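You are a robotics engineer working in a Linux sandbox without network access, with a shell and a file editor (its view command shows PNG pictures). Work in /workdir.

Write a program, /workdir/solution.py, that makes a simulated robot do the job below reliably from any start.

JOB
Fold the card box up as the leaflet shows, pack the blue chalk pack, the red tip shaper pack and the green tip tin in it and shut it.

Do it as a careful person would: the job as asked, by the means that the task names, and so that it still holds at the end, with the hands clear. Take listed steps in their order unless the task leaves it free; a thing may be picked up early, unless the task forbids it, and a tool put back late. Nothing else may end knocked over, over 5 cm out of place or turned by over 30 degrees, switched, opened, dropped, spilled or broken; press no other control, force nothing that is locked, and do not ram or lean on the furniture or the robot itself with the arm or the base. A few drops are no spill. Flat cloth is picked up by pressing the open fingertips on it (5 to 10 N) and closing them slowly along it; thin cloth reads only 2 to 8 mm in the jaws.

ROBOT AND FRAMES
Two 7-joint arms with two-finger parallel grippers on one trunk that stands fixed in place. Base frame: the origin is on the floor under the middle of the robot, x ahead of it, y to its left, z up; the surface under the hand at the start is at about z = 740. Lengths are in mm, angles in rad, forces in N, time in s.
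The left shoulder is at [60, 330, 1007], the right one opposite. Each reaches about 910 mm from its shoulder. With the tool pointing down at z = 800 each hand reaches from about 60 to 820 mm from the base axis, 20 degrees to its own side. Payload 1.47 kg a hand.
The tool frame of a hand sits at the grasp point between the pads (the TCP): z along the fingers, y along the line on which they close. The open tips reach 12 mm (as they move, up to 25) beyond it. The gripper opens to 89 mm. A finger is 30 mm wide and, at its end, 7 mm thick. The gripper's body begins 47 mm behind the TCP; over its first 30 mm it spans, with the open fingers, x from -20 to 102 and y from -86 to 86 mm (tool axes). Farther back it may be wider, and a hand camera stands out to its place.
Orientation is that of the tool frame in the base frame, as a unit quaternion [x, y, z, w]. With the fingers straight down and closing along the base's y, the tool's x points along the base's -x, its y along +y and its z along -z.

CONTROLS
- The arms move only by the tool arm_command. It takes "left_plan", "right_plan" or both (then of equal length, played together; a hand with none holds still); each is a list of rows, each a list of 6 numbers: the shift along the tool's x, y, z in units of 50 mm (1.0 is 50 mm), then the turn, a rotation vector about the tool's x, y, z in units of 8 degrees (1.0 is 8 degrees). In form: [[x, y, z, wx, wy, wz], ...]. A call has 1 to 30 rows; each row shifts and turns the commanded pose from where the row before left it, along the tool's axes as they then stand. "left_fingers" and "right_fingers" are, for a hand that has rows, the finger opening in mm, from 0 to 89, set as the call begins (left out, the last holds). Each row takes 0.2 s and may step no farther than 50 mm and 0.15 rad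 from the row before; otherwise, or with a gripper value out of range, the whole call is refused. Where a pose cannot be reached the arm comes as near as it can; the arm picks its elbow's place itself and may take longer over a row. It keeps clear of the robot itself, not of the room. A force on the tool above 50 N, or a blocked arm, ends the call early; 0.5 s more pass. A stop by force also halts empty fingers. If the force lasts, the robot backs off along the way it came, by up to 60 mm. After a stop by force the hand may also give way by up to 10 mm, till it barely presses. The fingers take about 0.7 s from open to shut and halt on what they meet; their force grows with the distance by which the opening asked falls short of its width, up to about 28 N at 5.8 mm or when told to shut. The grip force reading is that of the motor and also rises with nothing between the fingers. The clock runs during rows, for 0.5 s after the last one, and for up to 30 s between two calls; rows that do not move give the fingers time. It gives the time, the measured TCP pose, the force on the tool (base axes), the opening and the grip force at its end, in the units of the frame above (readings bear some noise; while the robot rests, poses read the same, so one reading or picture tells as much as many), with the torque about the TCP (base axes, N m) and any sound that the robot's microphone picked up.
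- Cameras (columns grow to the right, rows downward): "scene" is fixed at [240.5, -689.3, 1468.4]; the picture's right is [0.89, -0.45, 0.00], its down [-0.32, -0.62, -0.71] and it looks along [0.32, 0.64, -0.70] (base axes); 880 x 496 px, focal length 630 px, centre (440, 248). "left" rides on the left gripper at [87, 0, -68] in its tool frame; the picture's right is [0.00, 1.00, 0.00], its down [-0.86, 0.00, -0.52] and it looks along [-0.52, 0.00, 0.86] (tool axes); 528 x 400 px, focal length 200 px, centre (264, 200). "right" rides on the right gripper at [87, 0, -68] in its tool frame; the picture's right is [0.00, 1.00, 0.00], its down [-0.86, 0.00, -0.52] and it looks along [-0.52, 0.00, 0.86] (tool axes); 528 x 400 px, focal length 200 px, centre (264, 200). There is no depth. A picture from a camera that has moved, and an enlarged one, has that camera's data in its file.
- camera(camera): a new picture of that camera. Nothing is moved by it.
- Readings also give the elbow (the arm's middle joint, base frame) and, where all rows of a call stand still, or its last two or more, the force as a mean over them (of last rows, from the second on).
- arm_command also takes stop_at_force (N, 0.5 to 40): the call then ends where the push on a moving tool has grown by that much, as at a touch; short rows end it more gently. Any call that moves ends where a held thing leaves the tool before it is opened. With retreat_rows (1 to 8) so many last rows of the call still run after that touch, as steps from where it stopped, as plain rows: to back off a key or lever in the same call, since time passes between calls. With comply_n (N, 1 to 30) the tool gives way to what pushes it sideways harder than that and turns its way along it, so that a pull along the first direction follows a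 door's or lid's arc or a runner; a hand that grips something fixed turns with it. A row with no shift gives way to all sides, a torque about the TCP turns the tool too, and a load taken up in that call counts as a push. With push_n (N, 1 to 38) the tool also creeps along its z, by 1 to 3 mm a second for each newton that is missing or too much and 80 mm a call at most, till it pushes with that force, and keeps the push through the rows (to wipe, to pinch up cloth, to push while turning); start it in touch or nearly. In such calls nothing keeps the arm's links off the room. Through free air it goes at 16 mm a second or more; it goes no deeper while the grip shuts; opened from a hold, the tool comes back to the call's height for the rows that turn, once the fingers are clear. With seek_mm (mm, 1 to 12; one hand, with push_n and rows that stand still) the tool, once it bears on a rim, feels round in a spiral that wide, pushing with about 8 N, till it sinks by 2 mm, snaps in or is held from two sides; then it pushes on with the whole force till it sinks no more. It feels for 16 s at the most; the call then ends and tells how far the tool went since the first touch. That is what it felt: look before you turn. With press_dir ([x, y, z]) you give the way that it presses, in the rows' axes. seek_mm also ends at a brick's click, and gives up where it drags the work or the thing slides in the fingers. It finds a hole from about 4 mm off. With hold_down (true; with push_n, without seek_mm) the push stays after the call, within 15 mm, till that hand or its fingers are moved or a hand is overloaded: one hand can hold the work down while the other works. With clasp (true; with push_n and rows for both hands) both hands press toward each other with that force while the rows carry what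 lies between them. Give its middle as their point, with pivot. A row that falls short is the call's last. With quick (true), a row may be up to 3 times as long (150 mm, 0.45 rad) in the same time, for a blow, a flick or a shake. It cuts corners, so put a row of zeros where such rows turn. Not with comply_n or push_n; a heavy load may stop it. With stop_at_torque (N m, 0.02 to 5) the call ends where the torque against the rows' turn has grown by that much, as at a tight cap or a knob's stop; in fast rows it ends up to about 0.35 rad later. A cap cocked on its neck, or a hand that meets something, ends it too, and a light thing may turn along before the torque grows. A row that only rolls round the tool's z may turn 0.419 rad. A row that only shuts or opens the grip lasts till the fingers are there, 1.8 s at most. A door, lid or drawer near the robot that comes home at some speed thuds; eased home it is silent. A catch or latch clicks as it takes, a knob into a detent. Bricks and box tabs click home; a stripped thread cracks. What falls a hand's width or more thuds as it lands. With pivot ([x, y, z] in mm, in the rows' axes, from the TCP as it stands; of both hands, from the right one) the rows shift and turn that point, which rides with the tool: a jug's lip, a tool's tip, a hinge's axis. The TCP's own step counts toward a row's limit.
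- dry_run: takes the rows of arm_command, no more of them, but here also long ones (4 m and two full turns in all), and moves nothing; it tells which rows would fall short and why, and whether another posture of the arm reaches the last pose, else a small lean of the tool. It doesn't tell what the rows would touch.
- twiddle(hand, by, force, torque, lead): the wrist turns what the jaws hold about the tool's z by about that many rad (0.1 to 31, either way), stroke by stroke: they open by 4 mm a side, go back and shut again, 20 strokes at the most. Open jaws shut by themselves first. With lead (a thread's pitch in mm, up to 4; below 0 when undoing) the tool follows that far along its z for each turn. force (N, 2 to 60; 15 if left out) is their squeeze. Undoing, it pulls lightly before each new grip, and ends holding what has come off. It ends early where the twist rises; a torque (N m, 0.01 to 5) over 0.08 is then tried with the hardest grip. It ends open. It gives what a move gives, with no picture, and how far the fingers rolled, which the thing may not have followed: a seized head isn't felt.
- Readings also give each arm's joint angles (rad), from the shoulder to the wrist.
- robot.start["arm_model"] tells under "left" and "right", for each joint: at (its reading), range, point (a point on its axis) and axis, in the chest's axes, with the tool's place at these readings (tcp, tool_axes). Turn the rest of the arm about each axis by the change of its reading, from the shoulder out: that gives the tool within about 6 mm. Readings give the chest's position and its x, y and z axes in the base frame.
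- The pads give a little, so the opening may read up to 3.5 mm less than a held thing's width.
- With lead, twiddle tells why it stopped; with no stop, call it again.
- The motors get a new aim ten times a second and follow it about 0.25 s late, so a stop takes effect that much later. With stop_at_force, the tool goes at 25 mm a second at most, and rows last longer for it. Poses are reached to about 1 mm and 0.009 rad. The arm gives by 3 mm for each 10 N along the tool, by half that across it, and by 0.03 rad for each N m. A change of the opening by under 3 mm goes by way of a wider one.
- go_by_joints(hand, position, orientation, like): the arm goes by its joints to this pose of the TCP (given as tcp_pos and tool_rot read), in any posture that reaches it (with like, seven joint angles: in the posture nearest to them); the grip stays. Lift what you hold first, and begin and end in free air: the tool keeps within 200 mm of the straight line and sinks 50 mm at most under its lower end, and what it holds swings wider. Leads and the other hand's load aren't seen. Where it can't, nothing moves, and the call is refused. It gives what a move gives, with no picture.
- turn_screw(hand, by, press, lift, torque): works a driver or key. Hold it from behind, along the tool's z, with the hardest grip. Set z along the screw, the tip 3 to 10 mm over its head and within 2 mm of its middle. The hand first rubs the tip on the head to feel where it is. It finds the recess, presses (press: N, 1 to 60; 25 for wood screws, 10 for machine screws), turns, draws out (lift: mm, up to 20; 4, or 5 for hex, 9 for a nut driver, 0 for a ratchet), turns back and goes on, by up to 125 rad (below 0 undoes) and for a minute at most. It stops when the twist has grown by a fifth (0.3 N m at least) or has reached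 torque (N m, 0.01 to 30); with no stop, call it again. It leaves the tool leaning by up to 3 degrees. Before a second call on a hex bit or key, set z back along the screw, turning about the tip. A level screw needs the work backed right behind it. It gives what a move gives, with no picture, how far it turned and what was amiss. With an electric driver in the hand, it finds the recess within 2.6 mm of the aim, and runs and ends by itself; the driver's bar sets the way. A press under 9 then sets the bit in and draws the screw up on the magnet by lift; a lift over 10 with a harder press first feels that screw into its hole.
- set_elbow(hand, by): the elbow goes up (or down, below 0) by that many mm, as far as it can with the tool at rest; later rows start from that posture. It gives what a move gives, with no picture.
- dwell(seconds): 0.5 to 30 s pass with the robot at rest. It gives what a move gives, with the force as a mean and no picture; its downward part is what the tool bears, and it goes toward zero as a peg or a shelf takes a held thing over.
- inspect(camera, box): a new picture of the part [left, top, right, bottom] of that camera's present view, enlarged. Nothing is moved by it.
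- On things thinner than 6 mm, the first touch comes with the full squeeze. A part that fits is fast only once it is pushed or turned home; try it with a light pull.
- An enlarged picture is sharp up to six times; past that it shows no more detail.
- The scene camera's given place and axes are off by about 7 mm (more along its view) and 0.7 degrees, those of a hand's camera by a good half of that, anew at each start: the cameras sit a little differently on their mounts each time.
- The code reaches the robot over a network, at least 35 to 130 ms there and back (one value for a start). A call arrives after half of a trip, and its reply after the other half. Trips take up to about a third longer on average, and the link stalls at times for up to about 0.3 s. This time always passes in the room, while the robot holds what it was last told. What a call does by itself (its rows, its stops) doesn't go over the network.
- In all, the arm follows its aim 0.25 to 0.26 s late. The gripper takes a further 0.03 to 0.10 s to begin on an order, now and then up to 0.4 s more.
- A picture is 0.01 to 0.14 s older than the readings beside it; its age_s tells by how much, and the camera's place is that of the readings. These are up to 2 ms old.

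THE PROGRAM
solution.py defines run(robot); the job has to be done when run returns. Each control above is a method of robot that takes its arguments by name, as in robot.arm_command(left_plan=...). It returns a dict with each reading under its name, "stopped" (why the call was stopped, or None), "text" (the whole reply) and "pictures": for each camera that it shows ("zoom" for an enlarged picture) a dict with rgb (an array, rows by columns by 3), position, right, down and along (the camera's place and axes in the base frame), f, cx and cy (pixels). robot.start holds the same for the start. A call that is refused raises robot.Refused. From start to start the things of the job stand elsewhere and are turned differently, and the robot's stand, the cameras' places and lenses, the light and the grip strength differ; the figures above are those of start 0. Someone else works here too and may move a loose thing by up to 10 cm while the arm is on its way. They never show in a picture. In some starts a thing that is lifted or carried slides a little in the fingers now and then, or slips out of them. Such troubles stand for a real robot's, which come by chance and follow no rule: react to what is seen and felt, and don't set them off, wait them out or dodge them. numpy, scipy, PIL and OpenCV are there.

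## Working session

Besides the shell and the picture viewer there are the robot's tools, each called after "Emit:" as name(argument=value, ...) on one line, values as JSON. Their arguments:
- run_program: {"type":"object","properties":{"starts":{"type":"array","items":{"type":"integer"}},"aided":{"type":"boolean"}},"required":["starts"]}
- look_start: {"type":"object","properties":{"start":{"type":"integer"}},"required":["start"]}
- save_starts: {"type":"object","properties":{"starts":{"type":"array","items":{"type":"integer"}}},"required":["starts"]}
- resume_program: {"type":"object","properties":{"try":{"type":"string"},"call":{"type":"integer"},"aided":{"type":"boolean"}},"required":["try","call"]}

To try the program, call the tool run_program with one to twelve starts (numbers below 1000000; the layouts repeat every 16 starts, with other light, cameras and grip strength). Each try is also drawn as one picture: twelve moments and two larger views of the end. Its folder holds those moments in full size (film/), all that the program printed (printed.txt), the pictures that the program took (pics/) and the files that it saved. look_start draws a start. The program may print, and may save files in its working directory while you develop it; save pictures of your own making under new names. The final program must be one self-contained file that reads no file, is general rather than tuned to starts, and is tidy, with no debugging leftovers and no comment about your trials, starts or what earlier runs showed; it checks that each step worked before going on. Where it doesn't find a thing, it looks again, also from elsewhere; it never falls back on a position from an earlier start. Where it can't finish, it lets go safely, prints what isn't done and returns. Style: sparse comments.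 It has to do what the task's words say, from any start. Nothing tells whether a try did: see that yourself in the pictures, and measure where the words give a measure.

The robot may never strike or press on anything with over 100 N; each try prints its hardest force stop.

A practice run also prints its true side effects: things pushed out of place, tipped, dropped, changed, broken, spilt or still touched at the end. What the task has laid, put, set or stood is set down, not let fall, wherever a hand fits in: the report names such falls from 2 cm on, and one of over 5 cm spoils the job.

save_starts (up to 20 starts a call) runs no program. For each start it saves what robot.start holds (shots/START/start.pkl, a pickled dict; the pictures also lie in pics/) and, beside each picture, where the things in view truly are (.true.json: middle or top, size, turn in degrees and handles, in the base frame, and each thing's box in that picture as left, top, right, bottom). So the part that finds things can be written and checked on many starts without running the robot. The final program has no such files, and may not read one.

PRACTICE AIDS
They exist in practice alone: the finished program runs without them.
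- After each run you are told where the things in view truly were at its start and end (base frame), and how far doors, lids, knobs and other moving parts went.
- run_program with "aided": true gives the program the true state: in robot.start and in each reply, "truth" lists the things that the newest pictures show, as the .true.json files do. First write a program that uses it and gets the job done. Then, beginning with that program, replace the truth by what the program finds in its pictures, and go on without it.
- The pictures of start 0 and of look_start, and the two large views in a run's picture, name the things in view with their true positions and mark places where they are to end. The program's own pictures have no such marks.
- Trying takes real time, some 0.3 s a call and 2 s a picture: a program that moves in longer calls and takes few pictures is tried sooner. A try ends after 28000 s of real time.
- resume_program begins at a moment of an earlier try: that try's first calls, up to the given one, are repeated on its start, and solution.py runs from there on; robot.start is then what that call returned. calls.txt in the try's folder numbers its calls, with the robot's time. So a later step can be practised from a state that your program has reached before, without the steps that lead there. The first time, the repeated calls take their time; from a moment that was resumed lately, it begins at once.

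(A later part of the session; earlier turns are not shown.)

Emit:
run_program(starts=[1,6,12,2,9,7], aided=true)

```text
start 1: the program ran to its end; ended at 926 s after 492 calls; force stops 0; side effects: none; picture: runs/042_start1/film.png
truly, at the start (base frame, mm): card box middle [654.0, 9.0, 741.0], turned 154.0 degrees; blue chalk pack middle [467.0, 137.0, 752.0], turned -106.0 degrees; card box inside top [653.0, 7.0, 743.0], turned 154.0 degrees; red tip shaper pack middle [665.0, 334.0, 750.0], turned -111.0 degrees; green tip tin middle [456.0, 57.0, 749.0], turned -151.0 degrees; card box right lid wing middle [490.0, -105.0, 741.0], turned to 0.0 degrees (shut 90.0, open 0.0); card box lid flap middle [545.0, -216.0, 741.0], turned to 0.0 degrees (shut 90.0, open 0.0); card box lid middle [579.0, -146.0, 741.0], turned to -0.0 degrees (shut 90.0, open 0.0); card box right back ear middle [518.0, -23.0, 741.0], turned to 0.0 degrees (shut 90.0, open 0.0); card box right front ear middle [596.0, 137.0, 741.0], turned to -0.0 degrees (shut 90.0, open 0.0); card box back wall middle [615.0, -71.0, 741.0], turned to -0.0 degrees (shut 90.0, open 0.0); card box left lid wing middle [666.0, -191.0, 741.0], turned to 0.0 degrees (shut 90.0, open 0.0); card box right side middle [556.0, 56.0, 741.0], turned to 0.0 degrees (shut 90.0, open 0.0); screw-on tip middle [586.0, -375.0, 755.0], turned -90.0 degrees; card box inner wall middle [714.0, 132.0, 741.0], turned to 0.0 degrees (shut 90.0, open 0.0); card box left back ear middle [713.0, -117.0, 741.0], turned to 0.0 degrees (shut 90.0, open 0.0)
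truly, at the end (base frame, mm): card box inside top [481.0, 20.0, 743.0], turned -92.0 degrees; card box right lid wing middle [481.0, -59.0, 768.0], turned to 102.9 degrees (shut 90.0, open 0.0); card box left lid wing middle [486.0, 98.0, 768.0], turned to 103.2 degrees (shut 90.0, open 0.0); card box left side middle [482.0, 106.0, 763.0], turned to 90.3 degrees (shut 90.0, open 0.0); card box right side middle [476.0, -67.0, 763.0], turned to 90.3 degrees (shut 90.0, open 0.0); card box right back ear middle [541.0, -44.0, 763.0], turned to 89.4 degrees (shut 90.0, open 0.0); card box lid middle [486.0, 20.0, 784.0], turned to 93.3 degrees (shut 90.0, open 0.0); card box back wall middle [547.0, 18.0, 763.0], turned to 87.1 degrees (shut 90.0, open 0.0); card box wall top middle [416.0, 22.0, 785.0], turned to 82.3 degrees (shut 90.0, open 0.0); screw-on tip middle [586.0, -375.0, 755.0], turned -90.0 degrees; card box lid flap middle [424.0, 21.0, 766.0], turned to 86.1 degrees (shut 90.0, open 0.0); card box inner wall middle [419.0, 22.0, 764.0], turned to 96.6 degrees (shut 90.0, open 0.0); card box front wall middle [412.0, 22.0, 763.0], turned to 89.4 degrees (shut 90.0, open 0.0); cracked ferrule middle [633.0, -375.0, 759.0], turned -90.0 degrees; tip parts board middle [608.0, -400.0, 747.0], turned -90.0 degrees; brass collar middle [586.0, -425.0, 753.0], turned -90.0 degrees
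truly, parts that move: card box right lid wing turns from 90 (shut) to 0 (open) degrees: 0 at the start, -0.1 to 172 on the way, 102.9 at the end; card box lid flap turns from 90 (shut) to 0 (open) degrees: 0 at the start, 0 to 108.5 on the way, 86.1 at the end; card box lid turns from 90 (shut) to 0 (open) degrees: -0 at the start, -0.3 to 93.3 on the way, 93.3 at the end; card box right back ear turns from 90 (shut) to 0 (open) degrees: 0 at the start, -78.9 to 151.5 on the way, 89.4 at the end; card box right front ear turns from 90 (shut) to 0 (open) degrees: -0 at the start, -78.9 to 147.5 on the way, 89.6 at the end; card box back wall turns from 90 (shut) to 0 (open) degrees: -0 at the start, -1.2 to 90.7 on the way, 87.1 at the end; card box left lid wing turns from 90 (shut) to 0 (open) degrees: 0 at the start, 0 to 172 on the way, 103.2 at the end; card box right side turns from 90 (shut) to 0 (open) degrees: 0 at the start, -0.1 to 160.7 on the way, 90.3 at the end
end step 10 calls 492 t 926s real 980s

start 6: the program ran to its end; ended at 621 s after 330 calls; force stops 0; side effects: none; picture: runs/042_start6/film.png
truly, at the start (base frame, mm): card box middle [566.0, -58.0, 741.0], turned -103.0 degrees; blue chalk pack middle [668.0, 206.0, 752.0], turned -4.0 degrees; card box inside top [568.0, -58.0, 743.0], turned -103.0 degrees; red tip shaper pack middle [778.0, 88.0, 750.0], turned 54.0 degrees; green tip tin middle [532.0, -228.0, 749.0], turned -62.0 degrees; card box right front ear middle [454.0, -142.0, 741.0], turned to -0.0 degrees (shut 90.0, open 0.0); card box right side middle [542.0, -163.0, 741.0], turned to 0.0 degrees (shut 90.0, open 0.0); card box wall top middle [456.0, -32.0, 741.0], turned to -0.0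 degrees (shut 90.0, open 0.0); card box front wall middle [480.0, -38.0, 741.0], turned to -0.0 degrees (shut 90.0, open 0.0); card box inner wall middle [432.0, -26.0, 741.0], turned to 0.0 degrees (shut 90.0, open 0.0); card box left front ear middle [503.0, 68.0, 741.0], turned to -0.0 degrees (shut 90.0, open 0.0); card box right back ear middle [627.0, -183.0, 741.0], turned to 0.0 degrees (shut 90.0, open 0.0); card box left side middle [591.0, 47.0, 741.0], turned to 0.0 degrees (shut 90.0, open 0.0); card box back wall middle [652.0, -78.0, 741.0], turned to -0.0 degrees (shut 90.0, open 0.0); card box right lid wing middle [713.0, -193.0, 741.0], turned to 0.0 degrees (shut 90.0, open 0.0); card box left back ear middle [677.0, 27.0, 741.0], turned to 0.0 degrees (shut 90.0, open 0.0)
truly, at the end (base frame, mm): card box middle [436.0, 27.0, 741.0], turned -93.0 degrees; card box inside top [438.0, 27.0, 743.0], turned -93.0 degrees; red tip shaper pack middle [579.0, 230.0, 750.0], turned 54.0 degrees; green tip tin middle [532.0, -228.0, 749.0], turned -62.0 degrees; card box left back ear middle [523.0, 125.0, 763.0], turned to -44.9 degrees (shut 90.0, open 0.0); card box right back ear middle [510.0, -81.0, 763.0], turned to -45.0 degrees (shut 90.0, open 0.0); card box left side middle [441.0, 113.0, 763.0], turned to 92.0 degrees (shut 90.0, open 0.0); card box right side middle [431.0, -59.0, 763.0], turned to 92.0 degrees (shut 90.0, open 0.0); card box right lid wing middle [602.0, -81.0, 763.0], turned to 0.2 degrees (shut 90.0, open 0.0); card box left lid wing middle [614.0, 114.0, 763.0], turned to 0.9 degrees (shut 90.0, open 0.0); card box left front ear middle [376.0, 89.0, 762.0], turned to 87.8 degrees (shut 90.0, open 0.0); card box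 right front ear middle [369.0, -28.0, 762.0], turned to 88.3 degrees (shut 90.0, open 0.0); card box back wall middle [524.0, 22.0, 746.0], turned to 11.9 degrees (shut 90.0, open 0.0); card box inner wall middle [333.0, 33.0, 786.0], turned to 75.2 degrees (shut 90.0, open 0.0); card box lid middle [605.0, 17.0, 763.0], turned to -0.6 degrees (shut 90.0, open 0.0); card box front wall middle [351.0, 32.0, 752.0], turned to 28.3 degrees (shut 90.0, open 0.0)
truly, parts that move: card box right front ear turns from 90 (shut) to 0 (open) degrees: -0 at the start, -78.9 to 150.8 on the way, 88.3 at the end; card box right side turns from 90 (shut) to 0 (open) degrees: 0 at the start, 0 to 160.7 on the way, 92 at the end; card box wall top turns from 90 (shut) to 0 (open) degrees: -0 at the start, -11.6 to 15.7 on the way, 4.1 at the end; card box front wall turns from 90 (shut) to 0 (open) degrees: -0 at the start, -0.3 to 91.4 on the way, 28.3 at the end; card box inner wall turns from 90 (shut) to 0 (open) degrees: 0 at the start, -12.4 to 127.7 on the way, 75.2 at the end; card box left front ear turns from 90 (shut) to 0 (open) degrees: -0 at the start, -78.8 to 146.8 on the way, 87.8 at the end; card box right back ear turns from 90 (shut) to 0 (open) degrees: 0 at the start, -78.9 to 0.1 on the way, -45 at the end; card box left side turns from 90 (shut) to 0 (open) degrees: 0 at the start, -0.1 to 160.6 on the way, 92 at the end
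FAILED 5 lock the front wall the front wall did not double over call 326
end step 5 calls 330 t 621s real 640s

start 12: the program ran to its end; ended at 531 s after 294 calls; force stops 0; side effects: none; picture: runs/042_start12/film.png
truly, at the start (base frame, mm): card box middle [390.0, 30.0, 741.0], turned -95.0 degrees; blue chalk pack middle [337.0, 241.0, 752.0], turned 83.0 degrees; card box inside top [392.0, 30.0, 743.0], turned -95.0 degrees; red tip shaper pack middle [619.0, 190.0, 750.0], turned 16.0 degrees; green tip tin middle [412.0, -214.0, 749.0], turned 47.0 degrees; card box right back ear middle [467.0, -86.0, 741.0], turned to 0.0 degrees (shut 90.0, open 0.0); card box right side middle [380.0, -78.0, 741.0], turned to 0.0 degrees (shut 90.0, open 0.0); card box left side middle [400.0, 138.0, 741.0], turned to 0.0 degrees (shut 90.0, open 0.0); card box right lid wing middle [554.0, -84.0, 741.0], turned to 0.0 degrees (shut 90.0, open 0.0); card box left back ear middle [488.0, 129.0, 741.0], turned to 0.0 degrees (shut 90.0, open 0.0); card box left front ear middle [311.0, 146.0, 741.0], turned to -0.0 degrees (shut 90.0, open 0.0); card box right front ear middle [290.0, -69.0, 741.0], turned to -0.0 degrees (shut 90.0, open 0.0); card box back wall middle [478.0, 22.0, 741.0], turned to -0.0 degrees (shut 90.0, open 0.0); card box lid middle [561.0, 14.0, 741.0], turned to -0.0 degrees (shut 90.0, open 0.0); card box left lid wing middle [573.0, 111.0, 741.0], turned to 0.0 degrees (shut 90.0, open 0.0); card box front wall middle [302.0, 38.0, 741.0], turned to -0.0 degrees (shut 90.0, open 0.0)
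truly, at the end (base frame, mm): card box middle [451.0, 21.0, 741.0], turned -94.0 degrees; blue chalk pack middle [337.0, 241.0, 752.0], turned 83.0 degrees; card box inside top [453.0, 21.0, 743.0], turned -94.0 degrees; red tip shaper pack middle [617.0, 230.0, 750.0], turned 16.0 degrees; green tip tin middle [412.0, -214.0, 749.0], turned 47.0 degrees; card box left back ear middle [538.0, 119.0, 763.0], turned to -44.9 degrees (shut 90.0, open 0.0); card box right back ear middle [525.0, -86.0, 764.0], turned to -44.9 degrees (shut 90.0, open 0.0); card box left side middle [457.0, 107.0, 763.0], turned to 92.0 degrees (shut 90.0, open 0.0); card box right side middle [446.0, -63.0, 763.0], turned to 95.5 degrees (shut 90.0, open 0.0); card box left front ear middle [391.0, 84.0, 762.0], turned to 88.3 degrees (shut 90.0, open 0.0); card box right lid wing middle [618.0, -88.0, 745.0], turned to 0.5 degrees (shut 90.0, open 0.0); card box right front ear middle [362.0, -77.0, 765.0], turned to -44.5 degrees (shut 90.0, open 0.0); card box left lid wing middle [631.0, 107.0, 745.0], turned to 0.1 degrees (shut 90.0, open 0.0); card box inner wall middle [361.0, 27.0, 795.0], turned to 71.0 degrees (shut 90.0, open 0.0); card box back wall middle [539.0, 15.0, 742.0], turned to 2.2 degrees (shut 90.0, open 0.0); card box wall top middle [352.0, 28.0, 775.0], turned to 4.8 degrees (shut 90.0, open 0.0)
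truly, parts that move: card box right back ear turns from 90 (shut) to 0 (open) degrees: 0 at the start, -78.9 to 0.1 on the way, -44.9 at the end; card box right side turns from 90 (shut) to 0 (open) degrees: 0 at the start, 0 to 160.6 on the way, 95.5 at the end; card box left side turns from 90 (shut) to 0 (open) degrees: 0 at the start, 0 to 160.7 on the way, 92 at the end; card box right lid wing turns from 90 (shut) to 0 (open) degrees: 0 at the start, 0 to 0.5 on the way, 0.5 at the end; card box left back ear turns from 90 (shut) to 0 (open) degrees: 0 at the start, -78.8 to 0.4 on the way, -44.9 at the end; card box left front ear turns from 90 (shut) to 0 (open) degrees: -0 at the start, -78.8 to 145.5 on the way, 88.3 at the end; card box right front ear turns from 90 (shut) to 0 (open) degrees: -0 at the start, -78.9 to -0 on the way, -44.5 at the end; card box back wall turns from 90 (shut) to 0 (open) degrees: -0 at the start, -0 to 17.2 on the way, 2.2 at the end
FAILED 5 lock the front wall the front wall did not double over call 290
end step 5 calls 294 t 531s real 600s

start 2: the program ran to its end; ended at 543 s after 297 calls; force stops 0; side effects: none; picture: runs/042_start2/film.png
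truly, at the start (base frame, mm): card box middle [566.0, -44.0, 741.0], turned -120.0 degrees; blue chalk pack middle [523.0, 148.0, 752.0], turned -53.0 degrees; card box inside top [567.0, -44.0, 743.0], turned -120.0 degrees; red tip shaper pack middle [529.0, 213.0, 750.0], turned 7.0 degrees; green tip tin middle [506.0, -253.0, 749.0], turned 109.0 degrees; card box left front ear middle [541.0, 95.0, 741.0], turned to -0.0 degrees (shut 90.0, open 0.0); card box inner wall middle [447.0, 25.0, 741.0], turned to -0.0 degrees (shut 90.0, open 0.0); card box wall top middle [468.0, 13.0, 741.0], turned to -0.0 degrees (shut 90.0, open 0.0); card box front wall middle [489.0, 0.0, 741.0], turned to -0.0 degrees (shut 90.0, open 0.0); card box left side middle [620.0, 50.0, 741.0], turned to 0.0 degrees (shut 90.0, open 0.0); card box right front ear middle [434.0, -92.0, 741.0], turned to -0.0 degrees (shut 90.0, open 0.0); card box right side middle [512.0, -137.0, 741.0], turned to 0.0 degrees (shut 90.0, open 0.0); card box left back ear middle [696.0, 6.0, 741.0], turned to 0.0 degrees (shut 90.0, open 0.0); card box right back ear middle [588.0, -181.0, 741.0], turned to 0.0 degrees (shut 90.0, open 0.0); card box back wall middle [642.0, -87.0, 741.0], turned to 0.0 degrees (shut 90.0, open 0.0)
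truly, at the end (base frame, mm): card box middle [411.0, 11.0, 741.0], turned -85.0 degrees; blue chalk pack middle [428.0, 223.0, 752.0], turned -53.0 degrees; card box inside top [413.0, 11.0, 743.0], turned -85.0 degrees; red tip shaper pack middle [529.0, 213.0, 750.0], turned 7.0 degrees; green tip tin middle [506.0, -253.0, 749.0], turned 109.0 degrees; card box right back ear middle [500.0, -87.0, 763.0], turned to -45.4 degrees (shut 90.0, open 0.0); card box left back ear middle [483.0, 120.0, 764.0], turned to -45.2 degrees (shut 90.0, open 0.0); card box right side middle [418.0, -76.0, 763.0], turned to 89.1 degrees (shut 90.0, open 0.0); card box left lid wing middle [574.0, 122.0, 764.0], turned to 0.9 degrees (shut 90.0, open 0.0); card box left side middle [404.0, 96.0, 763.0], turned to 92.1 degrees (shut 90.0, open 0.0); card box right lid wing middle [590.0, -73.0, 764.0], turned to 0.2 degrees (shut 90.0, open 0.0); card box right front ear middle [350.0, -54.0, 763.0], turned to 83.8 degrees (shut 90.0, open 0.0); card box left front ear middle [343.0, 64.0, 762.0], turned to 88.0 degrees (shut 90.0, open 0.0); card box inner wall middle [316.0, 3.0, 788.0], turned to 62.5 degrees (shut 90.0, open 0.0); screw-on tip middle [536.0, -475.0, 755.0], turned -90.0 degrees; card box back wall middle [499.0, 18.0, 746.0], turned to 11.9 degrees (shut 90.0, open 0.0)
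truly, parts that move: card box left front ear turns from 90 (shut) to 0 (open) degrees: -0 at the start, -78.9 to 148.6 on the way, 88 at the end; card box inner wall turns from 90 (shut) to 0 (open) degrees: -0 at the start, -0 to 108.8 on the way, 62.5 at the end; card box wall top turns from 90 (shut) to 0 (open) degrees: -0 at the start, -0 to 81.3 on the way, 27.1 at the end; card box front wall turns from 90 (shut) to 0 (open) degrees: -0 at the start, -0.2 to 90.7 on the way, 32.4 at the end; card box left side turns from 90 (shut) to 0 (open) degrees: 0 at the start, 0 to 160.8 on the way, 92.1 at the end; card box right front ear turns from 90 (shut) to 0 (open) degrees: -0 at the start, -78.9 to 94.5 on the way, 83.8 at the end; card box right side turns from 90 (shut) to 0 (open) degrees: 0 at the start, -0.1 to 160.6 on the way, 89.1 at the end; card box left back ear turns from 90 (shut) to 0 (open) degrees: 0 at the start, -78.9 to 0.6 on the way, -45.2 at the end
FAILED 5 lock the front wall the front wall did not double over call 293
end step 5 calls 297 t 543s real 631s

start 9: the program ran to its end; ended at 934 s after 480 calls; force stops 1, the hardest at 50 N; side effects: none; picture: runs/042_start9/film.png
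truly, at the start (base frame, mm): card box middle [473.0, -139.0, 741.0], turned 29.0 degrees; blue chalk pack middle [628.0, 120.0, 752.0], turned 89.0 degrees; card box inside top [472.0, -138.0, 743.0], turned 29.0 degrees; red tip shaper pack middle [636.0, 235.0, 750.0], turned -56.0 degrees; green tip tin middle [563.0, -385.0, 749.0], turned -93.0 degrees; card box left side middle [379.0, -192.0, 741.0], turned to 0.0 degrees (shut 90.0, open 0.0); card box left front ear middle [423.0, -270.0, 741.0], turned to -0.0 degrees (shut 90.0, open 0.0); card box front wall middle [516.0, -216.0, 741.0], turned to -0.0 degrees (shut 90.0, open 0.0); card box left back ear middle [336.0, -115.0, 741.0], turned to 0.0 degrees (shut 90.0, open 0.0); card box wall top middle [528.0, -238.0, 741.0], turned to -0.0 degrees (shut 90.0, open 0.0); card box inner wall middle [540.0, -259.0, 741.0], turned to 0.0 degrees (shut 90.0, open 0.0); card box back wall middle [430.0, -62.0, 741.0], turned to -0.0 degrees (shut 90.0, open 0.0); card box right lid wing middle [474.0, 61.0, 741.0], turned to 0.0 degrees (shut 90.0, open 0.0); card box lid flap middle [352.0, 79.0, 741.0], turned to 0.0 degrees (shut 90.0, open 0.0); card box right side middle [568.0, -87.0, 741.0], turned to 0.0 degrees (shut 90.0, open 0.0); card box lid middle [390.0, 11.0, 741.0], turned to -0.0 degrees (shut 90.0, open 0.0)
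truly, at the end (base frame, mm): card box middle [433.0, 13.0, 741.0], turned -88.0 degrees; blue chalk pack middle [549.0, 225.0, 752.0], turned 89.0 degrees; card box inside top [435.0, 13.0, 743.0], turned -88.0 degrees; red tip shaper pack middle [636.0, 235.0, 750.0], turned -56.0 degrees; green tip tin middle [563.0, -385.0, 749.0], turned -93.0 degrees; card box right lid wing middle [553.0, -61.0, 834.0], turned to 101.9 degrees (shut 90.0, open 0.0); card box left lid wing middle [547.0, 96.0, 834.0], turned to 103.6 degrees (shut 90.0, open 0.0); card box lid flap middle [584.0, 19.0, 891.0], turned to 61.5 degrees (shut 90.0, open 0.0); card box right side middle [436.0, -73.0, 763.0], turned to 90.0 degrees (shut 90.0, open 0.0); card box lid middle [562.0, 18.0, 824.0], turned to 18.2 degrees (shut 90.0, open 0.0); card box right back ear middle [500.0, -46.0, 763.0], turned to 85.9 degrees (shut 90.0, open 0.0); card box left side middle [430.0, 100.0, 763.0], turned to 90.0 degrees (shut 90.0, open 0.0); card box left back ear middle [495.0, 78.0, 763.0], turned to 86.4 degrees (shut 90.0, open 0.0); card box wall top middle [369.0, 11.0, 785.0], turned to 79.4 degrees (shut 90.0, open 0.0); card box back wall middle [516.0, 17.0, 756.0], turned to 41.9 degrees (shut 90.0, open 0.0); card box inner wall middle [373.0, 11.0, 765.0], turned to 99.5 degrees (shut 90.0, open 0.0)
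truly, parts that move: card box left side turns from 90 (shut) to 0 (open) degrees: 0 at the start, 0 to 160.7 on the way, 90 at the end; card box left front ear turns from 90 (shut) to 0 (open) degrees: -0 at the start, -78.9 to 147 on the way, 89.6 at the end; card box front wall turns from 90 (shut) to 0 (open) degrees: -0 at the start, -0.2 to 90.6 on the way, 89.4 at the end; card box left back ear turns from 90 (shut) to 0 (open) degrees: 0 at the start, -78.9 to 148.4 on the way, 86.4 at the end; card box wall top turns from 90 (shut) to 0 (open) degrees: -0 at the start, -0 to 98 on the way, 79.4 at the end; card box inner wall turns from 90 (shut) to 0 (open) degrees: 0 at the start, -0.1 to 109.8 on the way, 99.5 at the end; card box back wall turns from 90 (shut) to 0 (open) degrees: -0 at the start, -1.2 to 58.3 on the way, 41.9 at the end; card box right lid wing turns from 90 (shut) to 0 (open) degrees: 0 at the start, -0.3 to 172 on the way, 101.9 at the end
FAILED 8 fold the lid's wings and flap it did not stay as it should call 476
end step 8 calls 480 t 934s real 1021s

start 7: the program ran to its end; ended at 570 s after 310 calls; force stops 0; side effects: none; picture: runs/042_start7/film.png
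truly, at the start (base frame, mm): card box middle [427.0, -62.0, 741.0], turned -92.0 degrees; blue chalk pack middle [393.0, 121.0, 752.0], turned -178.0 degrees; card box inside top [429.0, -62.0, 743.0], turned -92.0 degrees; red tip shaper pack middle [639.0, 150.0, 750.0], turned -134.0 degrees; green tip tin middle [407.0, -271.0, 749.0], turned 95.0 degrees; card box right side middle [424.0, -170.0, 741.0], turned to 0.0 degrees (shut 90.0, open 0.0); card box right back ear middle [512.0, -172.0, 741.0], turned to 0.0 degrees (shut 90.0, open 0.0); card box right front ear middle [334.0, -167.0, 741.0], turned to -0.0 degrees (shut 90.0, open 0.0); card box left side middle [430.0, 47.0, 741.0], turned to 0.0 degrees (shut 90.0, open 0.0); card box right lid wing middle [598.0, -165.0, 741.0], turned to 0.0 degrees (shut 90.0, open 0.0); card box back wall middle [515.0, -64.0, 741.0], turned to -0.0 degrees (shut 90.0, open 0.0); card box left back ear middle [518.0, 44.0, 741.0], turned to 0.0 degrees (shut 90.0, open 0.0); card box front wall middle [339.0, -59.0, 741.0], turned to -0.0 degrees (shut 90.0, open 0.0); card box left front ear middle [340.0, 49.0, 741.0], turned to -0.0 degrees (shut 90.0, open 0.0); card box wall top middle [314.0, -58.0, 741.0], turned to -0.0 degrees (shut 90.0, open 0.0); card box inner wall middle [290.0, -57.0, 741.0], turned to -0.0 degrees (shut 90.0, open 0.0)
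truly, at the end (base frame, mm): card box middle [407.0, 18.0, 741.0], turned -93.0 degrees; blue chalk pack middle [507.0, 220.0, 752.0], turned -177.0 degrees; card box inside top [408.0, 18.0, 743.0], turned -93.0 degrees; red tip shaper pack middle [688.0, 232.0, 750.0], turned -134.0 degrees; green tip tin middle [407.0, -271.0, 749.0], turned 95.0 degrees; card box right back ear middle [481.0, -89.0, 764.0], turned to -45.2 degrees (shut 90.0, open 0.0); card box left back ear middle [493.0, 116.0, 764.0], turned to -45.3 degrees (shut 90.0, open 0.0); card box right lid wing middle [572.0, -90.0, 765.0], turned to 0.1 degrees (shut 90.0, open 0.0); card box left lid wing middle [583.0, 106.0, 765.0], turned to 0.6 degrees (shut 90.0, open 0.0); card box left side middle [412.0, 104.0, 763.0], turned to 92.1 degrees (shut 90.0, open 0.0); card box right side middle [401.0, -67.0, 763.0], turned to 92.1 degrees (shut 90.0, open 0.0); card box lid middle [575.0, 8.0, 764.0], turned to 0.1 degrees (shut 90.0, open 0.0); card box back wall middle [494.0, 13.0, 746.0], turned to 12.6 degrees (shut 90.0, open 0.0); card box lid flap middle [651.0, 4.0, 782.0], turned to -0.0 degrees (shut 90.0, open 0.0); card box left front ear middle [346.0, 81.0, 762.0], turned to 88.9 degrees (shut 90.0, open 0.0); card box right front ear middle [339.0, -36.0, 762.0], turned to 88.9 degrees (shut 90.0, open 0.0)
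truly, parts that move: card box right side turns from 90 (shut) to 0 (open) degrees: 0 at the start, 0 to 160.9 on the way, 92.1 at the end; card box right back ear turns from 90 (shut) to 0 (open) degrees: 0 at the start, -78.9 to 0.1 on the way, -45.2 at the end; card box right front ear turns from 90 (shut) to 0 (open) degrees: -0 at the start, -78.9 to 146.5 on the way, 88.9 at the end; card box left side turns from 90 (shut) to 0 (open) degrees: 0 at the start, -0.1 to 160.8 on the way, 92.1 at the end; card box right lid wing turns from 90 (shut) to 0 (open) degrees: 0 at the start, 0 to 0.1 on the way, 0.1 at the end; card box back wall turns from 90 (shut) to 0 (open) degrees: -0 at the start, -0 to 40.6 on the way, 12.6 at the end; card box left back ear turns from 90 (shut) to 0 (open) degrees: 0 at the start, -78.9 to 0.7 on the way, -45.3 at the end; card box front wall turns from 90 (shut) to 0 (open) degrees: -0 at the start, -0.2 to 90.6 on the way, 38.6 at the end
FAILED 5 lock the front wall the front wall did not double over call 306
end step 5 calls 310 t 570s real 607s
```

```bash
cd /workdir; for s in 1 9 6 12 2 7; do echo "== $s"; sed -n '/STEP 5/,/STEP 6/p' runs/042_start$s/log.txt | grep -E "roll|hold<lock" | sed -n '/hold<lock.*F(.*,\(2[5-9]\|3[0-9]\))/,$p' | head -15 | cut -c1-130 | sed 's/<lock_front//'; done
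```

```text
== 1
265 485s hold: L(-25,47,29) F(4,2,32) w0 | b(-0,1,0)
266 488s roll: R(-0,-180,98) F(-1,0,-0) w45 | b(-0,1,0)
267 492s roll: R(-1,-108,82) F(0,-2,-0) w45 | LS=90 LFE=89 RFE=89 FW=85 WT=4 IW=4 b(-0,1,0)
268 495s roll: R(-1,-64,66) F(-0,-2,4) w45 | FW=91 WT=53 IW=13 b(-0,1,0)
269 496s roll: R(-1,-66,61) F(-1,1,3) w36 | FW=88 WT=73 b(-0,1,0)
270 497s roll: R(-1,-65,52) F(-1,1,3) w36 | WT=95 IW=10 b(-0,1,0)
271 498s roll: R(-1,-58,46) F(-1,1,5) w36 | WT=98 IW=23 b(-0,1,0)
272 499s roll: R(-1,-53,42) F(1,1,4) w36 | IW=34 b(-0,1,0)
273 501s roll: R(-1,-58,41) F(-1,7,8) w20 | IW=60 b(-0,1,0)
274 502s grip<roll: R(-1,-58,41) F(-0,6,7) w20 | WT=94 IW=64 b(-0,0,0)
275 503s roll: R(-1,-58,41) F(-4,10,-1) w20 | b(-0,0,0)
276 504s roll: R(-1,-59,42) F(-3,9,-5) w18 | WT=88 IW=74 b(-0,0,0)
277 504s roll: R(-1,-60,44) F(-4,9,-5) w17 | WT=84 IW=80 b(-0,0,0,t1)
278 506s roll: R(-0,-63,46) F(-3,5,-7) w9 | FW=90 WT=70 IW=110 BW=2 b(-0,0,0,t1)
279 506s roll: R(-0,-63,47) F(-5,7,-9) w10 | b(-0,0,0,t2)
== 9
230 431s hold: L(-24,46,29) F(3,1,34) w0 | b(1,4,-0)
231 435s roll: R(1,-180,99) F(0,-0,1) w45 | b(1,3,-0)
232 439s roll: R(-1,-107,85) F(1,-2,6) w48 | LFE=88 RFE=88 FW=69 WT=6 IW=5 b(1,4,-0)
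233 441s roll: R(-3,-63,66) F(1,-1,7) w48 | LFE=90 RFE=90 FW=91 WT=32 IW=13 b(1,4,-0)
234 442s roll: R(-3,-66,60) F(1,-1,8) w39 | WT=34 IW=9 b(1,4,-0)
235 443s roll: R(-3,-64,52) F(0,-0,7) w40 | WT=28 IW=6 b(1,4,-0)
236 445s roll: R(-3,-59,47) F(1,-2,8) w40 | WT=42 IW=11 b(1,4,-0)
237 446s roll: R(-3,-55,42) F(0,-4,9) w39 | WT=59 b(1,4,-0)
238 447s roll: R(-3,-62,39) F(-1,0,8) w34 | FW=81 WT=80 b(1,4,-0)
239 449s grip<roll: R(-3,-62,39) F(-1,0,8) w34 | b(1,4,-0)
240 449s roll: R(-3,-63,40) F(-2,1,3) w34 | b(1,4,-0)
241 450s roll: R(-2,-63,42) F(-2,-0,2) w34 | IW=8 b(1,4,-0)
242 451s roll: R(-1,-63,44) F(-0,-1,2) w34 | WT=77 b(1,4,-0)
243 452s roll: R(-1,-64,48) F(-1,-0,1) w34 | WT=73 b(1,4,-0)
244 453s roll: R(-1,-64,50) F(-1,-1,1) w35 | WT=70 IW=6 b(1,3,-0)
== 6
225 431s hold: L(-25,47,29) F(2,2,32) w0 | b(-0,2,-0)
226 435s roll: R(-0,-182,97) F(-0,-0,1) w45 | b(-0,2,-0)
227 439s roll: R(1,-107,86) F(0,-3,6) w47 | LFE=88 FW=71 WT=6 IW=5 b(-0,2,-0)
228 442s roll: R(-1,-65,68) F(4,-6,8) w49 | FW=91 WT=-8 IW=-7 b(-0,2,-0)
229 443s roll: R(-1,-69,67) F(7,-9,23) w41 | WT=-12 IW=-12 b(-0,2,-0)
230 444s roll: R(-1,-65,67) F(12,-12,41) w43 | LFE=109 RFE=109 WT=-8 IW=-10 b(-0,2,-0)
231 446s roll: R(-2,-54,60) F(9,-2,32) w58 | LFE=90 RFE=90 FW=88 WT=8 IW=8 b(-0,2,-0)
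232 447s roll: R(-1,-54,49) F(5,-3,18) w62 | FW=77 WT=11 IW=45 b(-0,2,-0)
233 448s roll: R(-2,-62,43) F(3,-3,14) w61 | FW=65 WT=14 IW=62 b(-0,2,-0)
234 450s grip<roll: R(-2,-63,43) F(2,-4,13) w61 | b(-0,2,-0)
235 450s roll: R(-2,-62,43) F(1,-2,8) w61 | b(-0,2,-0)
236 451s roll: R(-1,-62,45) F(1,-3,7) w60 | WT=12 IW=60 b(-0,2,-0)
237 452s roll: R(-1,-63,49) F(2,-2,9) w57 | FW=68 WT=10 IW=54 b(-0,2,-0)
238 453s roll: R(-1,-63,52) F(1,-2,8) w55 | IW=51 b(-0,2,-0)
239 455s roll: R(-1,-64,56) F(1,-3,9) w51 | FW=71 WT=7 IW=44 b(-0,2,-0)
== 12
192 363s hold: L(-27,49,29) F(3,1,33) w0 | b(2,4,-0)
193 366s roll: R(0,-179,101) F(-0,0,-0) w44 | b(2,4,-0)
194 370s roll: R(-1,-107,82) F(2,-3,4) w48 | LFE=88 FW=67 WT=4 IW=3 b(2,4,-0)
195 374s roll: R(-2,-65,65) F(1,-5,8) w53 | RFE=-53 FW=86 WT=-4 IW=-4 b(1,4,-0)
196 376s roll: R(-2,-66,62) F(3,-6,19) w56 | RFE=-45 FW=79 WT=3 IW=3 b(1,4,-0)
197 377s roll: R(-2,-64,55) F(2,-5,15) w62 | FW=67 WT=18 IW=20 b(1,4,-0)
198 378s roll: R(-2,-58,47) F(1,-4,11) w65 | FW=65 IW=44 b(1,4,-0)
199 379s roll: R(-2,-54,42) F(1,-3,11) w65 | FW=70 IW=53 b(1,4,-0)
200 380s roll: R(-2,-62,36) F(0,-1,6) w64 | FW=60 IW=70 b(1,4,-0)
201 386s grip<roll: R(-2,-62,36) F(-1,-1,4) w64 | b(1,4,-0)
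202 387s roll: R(-2,-63,38) F(-1,-1,3) w64 | WT=15 b(1,4,-0)
203 388s roll: R(-2,-64,41) F(-1,-1,4) w61 | IW=66 b(1,4,-0)
204 389s roll: R(-2,-64,44) F(-1,-2,4) w59 | FW=62 WT=14 IW=62 b(1,4,-0)
205 390s roll: R(-2,-63,48) F(-1,-1,4) w58 | FW=64 IW=57 b(1,4,-0)
206 391s roll: R(-2,-63,50) F(1,-1,4) w56 | FW=66 WT=11 IW=53 b(1,4,-0)
== 2
185 362s hold: L(-25,48,29) F(1,1,34) w0 | b(1,1,-0)
186 366s roll: R(-0,-182,98) F(-1,-1,0) w45 | b(-0,1,-0)
187 370s roll: R(-0,-105,83) F(-0,-1,-1) w45 | FW=87 WT=4 IW=4 b(-0,1,-0)
188 373s roll: R(-2,-62,65) F(0,-3,3) w46 | LFE=92 FW=91 WT=56 IW=13 b(-0,1,-0)
189 374s roll: R(-2,-64,60) F(2,-1,7) w38 | LFE=90 WT=69 b(-0,1,-0)
190 375s roll: R(-2,-62,58) F(5,-7,21) w38 | WT=72 IW=20 b(-0,1,-0)
191 376s roll: R(-2,-53,58) F(9,-7,34) w48 | b(-0,1,-0)
192 378s roll: R(-4,-55,50) F(2,-10,20) w43 | FW=89 WT=75 IW=14 b(-0,1,-0)
193 379s roll: R(-4,-60,43) F(1,-1,14) w34 | WT=71 IW=9 b(-0,1,-0)
194 380s grip<roll: R(-4,-60,43) F(1,-1,12) w34 | b(-0,1,-0)
195 381s roll: R(-4,-61,43) F(-0,-1,6) w35 | FW=87 b(-0,1,-0)
196 382s roll: R(-3,-61,43) F(-1,-0,2) w34 | IW=12 b(-0,1,-0)
197 382s roll: R(-2,-63,45) F(-2,-0,2) w34 | FW=83 WT=68 b(-0,1,-0)
198 384s roll: R(-1,-61,48) F(2,-2,2) w34 | WT=63 b(-0,1,-0)
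199 384s roll: R(-2,-62,50) F(1,-0,1) w34 | WT=60 b(-0,1,-0)
== 7
211 399s hold: L(-23,49,29) F(3,1,33) w0 | b(1,4,-1)
212 403s roll: R(1,-182,100) F(-1,-0,0) w46 | b(1,4,-1)
213 408s roll: R(-1,-105,83) F(2,-2,4) w48 | LFE=87 RFE=88 FW=68 WT=5 IW=4 b(1,4,-1)
214 411s roll: R(-1,-62,69) F(5,-7,18) w54 | LFE=90 RFE=90 FW=91 WT=-4 IW=-4 b(1,4,-1)
215 412s roll: R(-1,-62,68) F(7,-3,28) w55 | FW=87 WT=0 IW=0 b(1,4,-1)
216 414s roll: R(-1,-65,53) F(4,-8,13) w64 | LFE=87 RFE=88 FW=62 WT=14 IW=43 b(1,4,-1)
217 415s roll: R(-1,-58,47) F(3,-5,12) w66 | FW=65 WT=12 IW=60 b(1,4,-1)
218 416s roll: R(-1,-52,43) F(3,-3,10) w66 | FW=72 IW=66 b(1,4,-1)
219 417s roll: R(-2,-61,37) F(-0,0,4) w66 | FW=62 WT=14 IW=80 b(1,4,-1)
220 424s grip<roll: R(-2,-61,37) F(-0,-1,4) w66 | b(1,4,-1)
221 424s roll: R(-1,-62,39) F(1,-1,4) w65 | WT=11 b(1,4,-1)
222 425s roll: R(-1,-62,43) F(0,-1,5) w63 | IW=75 b(1,4,-1)
223 426s roll: R(-1,-62,46) F(2,-2,4) w62 | FW=64 IW=71 b(1,4,-1)
224 427s roll: R(-1,-63,49) F(1,-2,5) w60 | WT=9 IW=67 b(1,4,-1)
225 428s roll: R(-2,-63,52) F(2,-2,5) w58 | FW=66 IW=63 b(1,4,-1)
```

```bash
cd /workdir; sed -n '/STEP 5/,/STEP 6/p' runs/042_start7/log.txt | head -24 | cut -c1-130 | sed 's/<lock_front//'; echo; sed -n '/STEP 3/,/STEP 5/p' runs/042_start2/log.txt | grep -v "home<\|look<\|rise<" | cut -c1-130 | sed 's/<fold_front_ears//'; grep LOOK runs/042_start9/log.txt | tail -12
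```

```text
STEP 5 lock the front wall
196 377s hold<slide: L(-26,47,102) F(1,-1,-0) w0 | b(-0,2,-0)
197 378s hold<slide: L(-25,46,35) F(0,0,0) w0 | b(-0,2,-0)
198 380s hold<slide: L(-25,46,31) F(-1,0,1) w0 STOP row 4 (left hand): changed by as much as was asked | b(1,2,-0)
199 382s hold<slide: L(-25,47,30) F(0,0,16) w0 | b(1,2,-0)
200 384s slide<place: L(-27,97,30) F(1,-7,15) w0 | FW=40 b(-1,44,-1)
201 385s slide<place: L(-30,92,38) F(1,0,1) w0 | b(-3,44,-1)
202 386s rise<slide: L(-30,92,99) F(0,1,-1) w0 | b(-3,44,-1)
203 389s home<look: R(190,55,210) F(0,0,0) w0 L(-190,55,211) F(-1,0,0) w0 | b(-3,44,-1)
204 390s look<look: | b(-3,44,-1)
LOOK 206 0.73 (-9,453,-3) err(0.1,-2.1,0.7) 0.7s
207 394s hold: L(-26,46,103) F(-0,-0,0) w0 | b(-0,2,-1)
208 395s hold: L(-26,43,37) F(1,0,-0) w0 | b(-0,2,-1)
209 396s hold: L(-25,48,36) F(0,-1,-0) w0 | b(-0,2,-1)
210 397s hold: L(-24,48,31) F(-0,-0,1) w0 STOP row 4 (left hand): changed by as much as was asked | b(-0,2,-1)
211 399s hold: L(-23,49,29) F(3,1,33) w0 | b(1,4,-1)
212 403s roll: R(1,-182,100) F(-1,-0,0) w46 | b(1,4,-1)
213 408s roll: R(-1,-105,83) F(2,-2,4) w48 | LFE=87 RFE=88 FW=68 WT=5 IW=4 b(1,4,-1)
214 411s roll: R(-1,-62,69) F(5,-7,18) w54 | LFE=90 RFE=90 FW=91 WT=-4 IW=-4 b(1,4,-1)
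215 412s roll: R(-1,-62,68) F(7,-3,28) w55 | FW=87 WT=0 IW=0 b(1,4,-1)
216 414s roll: R(-1,-65,53) F(4,-8,13) w64 | LFE=87 RFE=88 FW=62 WT=14 IW=43 b(1,4,-1)
217 415s roll: R(-1,-58,47) F(3,-5,12) w66 | FW=65 WT=12 IW=60 b(1,4,-1)
218 416s roll: R(-1,-52,43) F(3,-3,10) w66 | FW=72 IW=66 b(1,4,-1)
219 417s roll: R(-2,-61,37) F(-0,0,4) w66 | FW=62 WT=14 IW=80 b(1,4,-1)

STEP 3 fold the front ears in
101 205s hold<slide: L(-24,46,100) F(-0,0,0) w0 | b(-0,-0,0)
102 206s hold<slide: L(-24,48,37) F(0,1,0) w0 | b(-0,-0,0)
103 207s hold<slide: L(-26,47,31) F(-1,0,2) w0 STOP row 4 (left hand): changed by as much as was asked | b(-0,-0,0)
104 209s hold<slide: L(-26,47,30) F(1,2,15) w0 | b(-0,-0,0)
105 212s slide<place: L(-26,151,30) F(-0,-7,16) w0 | b(-1,89,-3)
106 213s slide<place: L(-29,147,38) F(0,-0,0) w0 | b(-2,89,-2)
LOOK 112 0.78 (-8,455,-2) err(-0.8,-1.0,0.1) LBE=-52/-45 0.8s
113 221s hold<slide: L(-25,46,100) F(-0,-0,0) w0 | b(1,1,-0)
114 222s hold<slide: L(-25,47,38) F(0,1,1) w0 | b(1,1,-0)
115 224s hold<slide: L(-25,47,31) F(-1,-0,2) w0 STOP row 4 (left hand): changed by as much as was asked | b(1,1,-0)
116 226s hold<slide: L(-25,46,30) F(0,1,17) w0 | b(2,1,-0)
117 226s slide<place: L(-25,63,30) F(-1,-8,19) w0 | LFE=-43 b(1,16,-1)
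118 228s slide<place: L(-29,58,36) F(-0,-1,-0) w0 | b(-1,15,-1)
LOOK 124 0.85 (-8,470,-2) err(-0.2,-0.1,0.5) LBE=-52/-45 0.7s
125 237s hold: L(-25,45,102) F(1,1,-0) w0 | b(0,0,-1)
126 238s hold: L(-25,47,35) F(0,-1,-1) w0 | b(0,0,-1)
127 240s hold: L(-24,48,31) F(-0,0,1) w0 STOP row 4 (left hand): changed by as much as was asked | b(0,0,-1)
128 242s hold: L(-23,49,30) F(3,1,32) w0 | b(1,2,-1)
129 244s sweep: R(123,-57,89) F(-0,-0,-0) w0 | b(1,2,-1)
130 246s sweep: R(124,-59,34) F(0,-0,-0) w0 | b(1,2,-1)
131 252s sweep: R(56,-54,30) F(7,-21,7) w0 | RS=94 RFE=94 b(1,17,7)
132 258s sweep: | b(1,18,8)
133 261s sweep: R(64,-85,92) F(0,-1,-0) w0 | b(2,16,8)
134 262s nudge: R(120,-12,51) F(-0,-0,1) w0 | b(2,16,8)
135 264s nudge: R(105,-15,48) F(13,-1,7) w0 | b(2,15,7)
136 265s nudge: R(111,-19,93) F(1,1,-0) w0 | b(1,14,7)
138 269s unhold: L(-29,42,35) F(-1,0,-1) w0 | b(1,1,7)
LOOK 144 0.86 (-6,471,5) err(0.5,0.2,0.4) RS=97/95 RFE=92/94 LBE=-52/-45 1.8s
145 278s hold: R(25,47,102) F(-0,0,1) w0 | b(-1,-0,-0)
146 279s hold: R(26,44,37) F(-0,-0,2) w0 | b(-1,-0,-0)
147 280s hold: R(25,47,37) F(0,0,0) w0 | b(-1,-0,-0)
148 281s hold: R(24,48,31) F(-0,0,1) w0 STOP row 4 (right hand): changed by as much as was aske | b(-2,-0,-0)
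149 283s hold: R(24,49,30) F(-3,1,34) w0 | b(-2,2,-0)
150 286s sweep: L(-122,-58,89) F(0,1,0) w0 | b(-2,2,-0)
151 287s sweep: L(-121,-58,34) F(-1,-0,-0) w0 | b(-2,2,-0)
152 293s sweep: L(-58,-43,33) F(-0,-1,1) w0 | LS=89 LFE=149 b(-2,2,-0)
153 300s sweep: | b(-2,2,-0)
154 302s sweep: L(-66,-92,91) F(-1,0,-0) w0 | LFE=87 b(-1,2,-0)
155 304s nudge: L(-120,-13,49) F(-0,-1,0) w0 | b(-1,2,-0)
156 305s nudge: L(-102,-15,48) F(-7,1,2) w0 | LS=92 b(-1,2,-0)
157 306s nudge: L(-115,-18,94) F(-0,1,0) w0 | b(-1,2,-0)
159 310s unhold: R(30,40,37) F(-0,0,-0) w0 | b(3,-6,-0)
LOOK 165 0.89 (-3,466,5) err(0.4,0.5,0.2) LS=93/92 LFE=90/87 LBE=-52/-45 2.3s
STEP 4 raise the front wall
166 320s hold<raise_front: L(-23,47,102) F(-1,0,0) w0 | b(-0,-0,-0)
167 321s hold<raise_front: L(-26,47,36) F(-0,-0,0) w0 | b(-0,-0,-0)
168 322s hold<raise_front: L(-25,46,31) F(0,-0,1) w0 STOP row 4 (left hand): changed by as much as was asked | b(-0,-0,-0)
169 324s hold<raise_front: L(-26,46,30) F(2,3,31) w0 | b(1,0,-0)
170 328s scoop<raise_front: R(-0,-138,100) F(-0,0,0) w80 | b(1,0,-0)
171 330s scoop<raise_front: R(-1,-131,19) F(1,0,0) w80 | b(1,0,-0)
172 336s scoop<raise_front: R(1,-43,110) F(-1,-3,1) w81 | LFE=89 FW=83 WT=6 IW=5 b(1,0,-0)
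173 340s scoop<raise_front: | b(1,0,-0)
174 344s scoop<raise_front: R(-1,-133,126) F(-0,1,-0) w80 | FW=45 WT=1 IW=1 b(1,0,-0)
176 349s unhold<raise_front: L(-32,37,38) F(-0,-0,-0) w0 | FW=43 b(-4,-6,-0)
LOOK 181 0.85 (-6,461,5) err(0.3,0.6,0.5) LBE=-52/-45 FW=43/43 1.2s
STEP 5 lock the front wall
LOOK 195 0.76 (-7,417,-2) err(-0.6,-2.2,-0.1) 0.6s
LOOK 212 0.76 (-10,411,-2) err(-0.2,-1.7,-0.1) FW=44/41 1.2s
LOOK 224 0.73 (-10,454,-3) err(-0.4,-1.8,0.4) 0.8s
LOOK 259 0.74 (-17,454,-3) err(0.3,-1.2,0.2) FW=59/50 WT=0/43 IW=39/1 1.4s
LOOK 311 0.80 (-21,447,-3) err(-0.5,-0.9,0.3) FW=90/89 WT=84/70 IW=95/104 1.4s
LOOK 328 0.84 (-20,446,-2) err(-0.4,-0.6,0.5) RBE=86/86 WT=84/74 IW=95/105 1.5s
LOOK 344 0.81 (-21,447,-3) err(0.6,-0.5,-0.6) LBE=86/87 WT=84/76 IW=95/103 1.3s
LOOK 364 0.83 (-22,444,-3) err(0.3,-1.4,-0.1) BW=45/46 LID=20/18 1.5s
LOOK 387 0.70 (-19,442,-3) err(0.8,-0.0,-0.4) RW=104/103 6.9s
LOOK 417 0.70 (-25,444,-3) err(0.5,1.5,-0.2) LW=86/104 FL=34/60 1.7s
LOOK 447 0.61 (-20,437,-0) err(0.6,2.4,-0.4) LW=64/104 FL=35/54 6.7s
LOOK 476 0.61 (-13,433,2) err(-0.2,-0.4,-0.4) LW=62/104 FL=-6/62 7.6s
```

```bash
cd /workdir; cat dev/t3.py dev/t4.py dev/off.py; python3 dev/t3.py runs/042_start9/look_0417.pkl runs/042_start9/look_0476.pkl; grep LOOK runs/042_start1/log.txt | tail -12
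```

```text
exec(open('/workdir/dev/off.py').read())
ims=[]
for f in sys.argv[1:]:
    raws,before,expected,true,got,things=pickle.load(open(f,'rb'))
    for v in mkviews(raws):
        c=Frame.flat(got).out((vec(0,40,45),tool(V)))[0][None]
        raw=cv2.resize(v.rgb,None,fx=2,fy=2,interpolation=cv2.INTER_CUBIC)
        im=draw(v,box_solids(got));im[cv2.resize((v.card*v.clear).astype(np.uint8),None,fx=2,fy=2,interpolation=0)==0]//=2
        ims+=[crop(v,raw,c,2,400),crop(v,im,c,2,400)]
sheet(ims,4,'view/t.png')
exec(open('/workdir/dev/off.py').read())
AB={'left side': 'LS', 'right side': 'RS', 'left front ear': 'LFE', 'right front ear': 'RFE', 'left back ear': 'LBE', 'right back ear': 'RBE',
        'front': 'FW', 'top': 'WT', 'inner': 'IW', 'back': 'BW', 'lid': 'LID', 'left wing': 'LW', 'right wing': 'RW', 'flap': 'FL'}
for f in sys.argv[1:]:
    raws,before,expected,st,got,things=pickle.load(open(f,'rb'));views=mkviews(raws);t0=time.time()
    got,share=measure(views,before,expected);st=st or got
    print(f[5:8],f[-8:-4],f"{share:.2f} err({got['u'] - st['u']:.1f},{got['v'] - st['v']:.1f},{wrap(got['yaw'] - st['yaw']):.1f})",' '.join(f'{AB[k]}={got[k]:.0f}/{st[k]:.0f}' for k in expected),f'{time.time()-t0:.1f}s')
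import pickle,json,glob,time,sys
exec(''.join(open(f).read() for f in sorted(glob.glob('/workdir/src/[ab]_*.py'))))
np.set_printoptions(precision=1,suppress=True,linewidth=200)
def mkviews(raws):
    out=[]
    for name,pic,fix,cast,hand in raws:
        v=View(name,pic,fix,cast,hand and ((hand[0][0],Rot.from_quat(hand[0][1])),hand[1]));v.rgb=pic['rgb'];out.append(v)
    return out
def draw(view,solids,k=2,col=(255,0,255),im=None):
    if im is None: im=cv2.resize(view.rgb,None,fx=k,fy=k,interpolation=cv2.INTER_CUBIC)
    for s in solids:
        q=(view.project(s)+.5)*k-.5;n=len(q)//2
        cv2.polylines(im,[(q[n:]*16).astype(np.int32)],True,col,1,cv2.LINE_AA,4)
    return im
def crop(view,im,pts,k,size):
    c=view.project(pts).mean(0)*k;x,y=int(c[0]-size/2),int(c[1]-size/2)
    p=np.pad(im,((size,size),(size,size),(0,0)));x=int(np.clip(x,-size,im.shape[1]));y=int(np.clip(y,-size,im.shape[0]))
    return p[y+size:y+2*size,x+size:x+2*size]
def sheet(ims,n,out):
    ims=ims+[ims[0]*0]*(-len(ims)%n)
    cv2.imwrite(out,np.vstack([np.hstack(ims[i:i+n]) for i in range(0,len(ims),n)])[...,::-1])
LOOK 261 0.70 (-15,483,-3) err(0.2,-0.4,-0.3) LBE=-60/-45 3.0s
LOOK 299 0.78 (-20,477,-3) err(-0.1,0.7,0.5) LBE=-60/-45 FW=88/89 WT=84/81 IW=95/98 1.4s
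LOOK 316 0.83 (-20,479,-2) err(-0.1,0.8,0.6) LBE=-60/-45 RBE=90/89 1.5s
LOOK 334 0.90 (-21,478,-2) err(-0.3,0.7,0.2) LBE=86/86 1.2s
LOOK 354 0.83 (-23,476,-2) err(-0.9,0.2,-0.2) BW=48/46 LID=18/19 1.5s
LOOK 376 0.67 (-20,479,-2) err(0.0,2.3,-0.2) RW=96/103 5.8s
LOOK 403 0.87 (-18,480,-3) err(-0.3,2.4,0.3) LW=90/104 RW=96/103 FL=49/58 1.9s
LOOK 419 0.81 (-18,481,-3) err(-0.4,2.7,0.3) LW=90/104 RW=96/103 FL=49/58 0.4s
LOOK 438 0.77 (-18,481,-3) err(-0.2,1.6,0.2) LW=90/104 RW=96/103 FL=49/58 0.5s
LOOK 456 0.76 (-19,481,-3) err(-0.5,1.7,0.2) LW=90/104 RW=96/103 FL=49/58 0.4s
LOOK 475 0.75 (-18,481,-3) err(-0.5,1.9,0.2) LW=90/104 RW=96/103 FL=49/58 0.4s
LOOK 492 0.99 (-20,479,-1) err(0.1,-0.2,0.7) BW=88/87 LID=96/93 LW=90/103 RW=96/103 FL=86/86 1.2s
```

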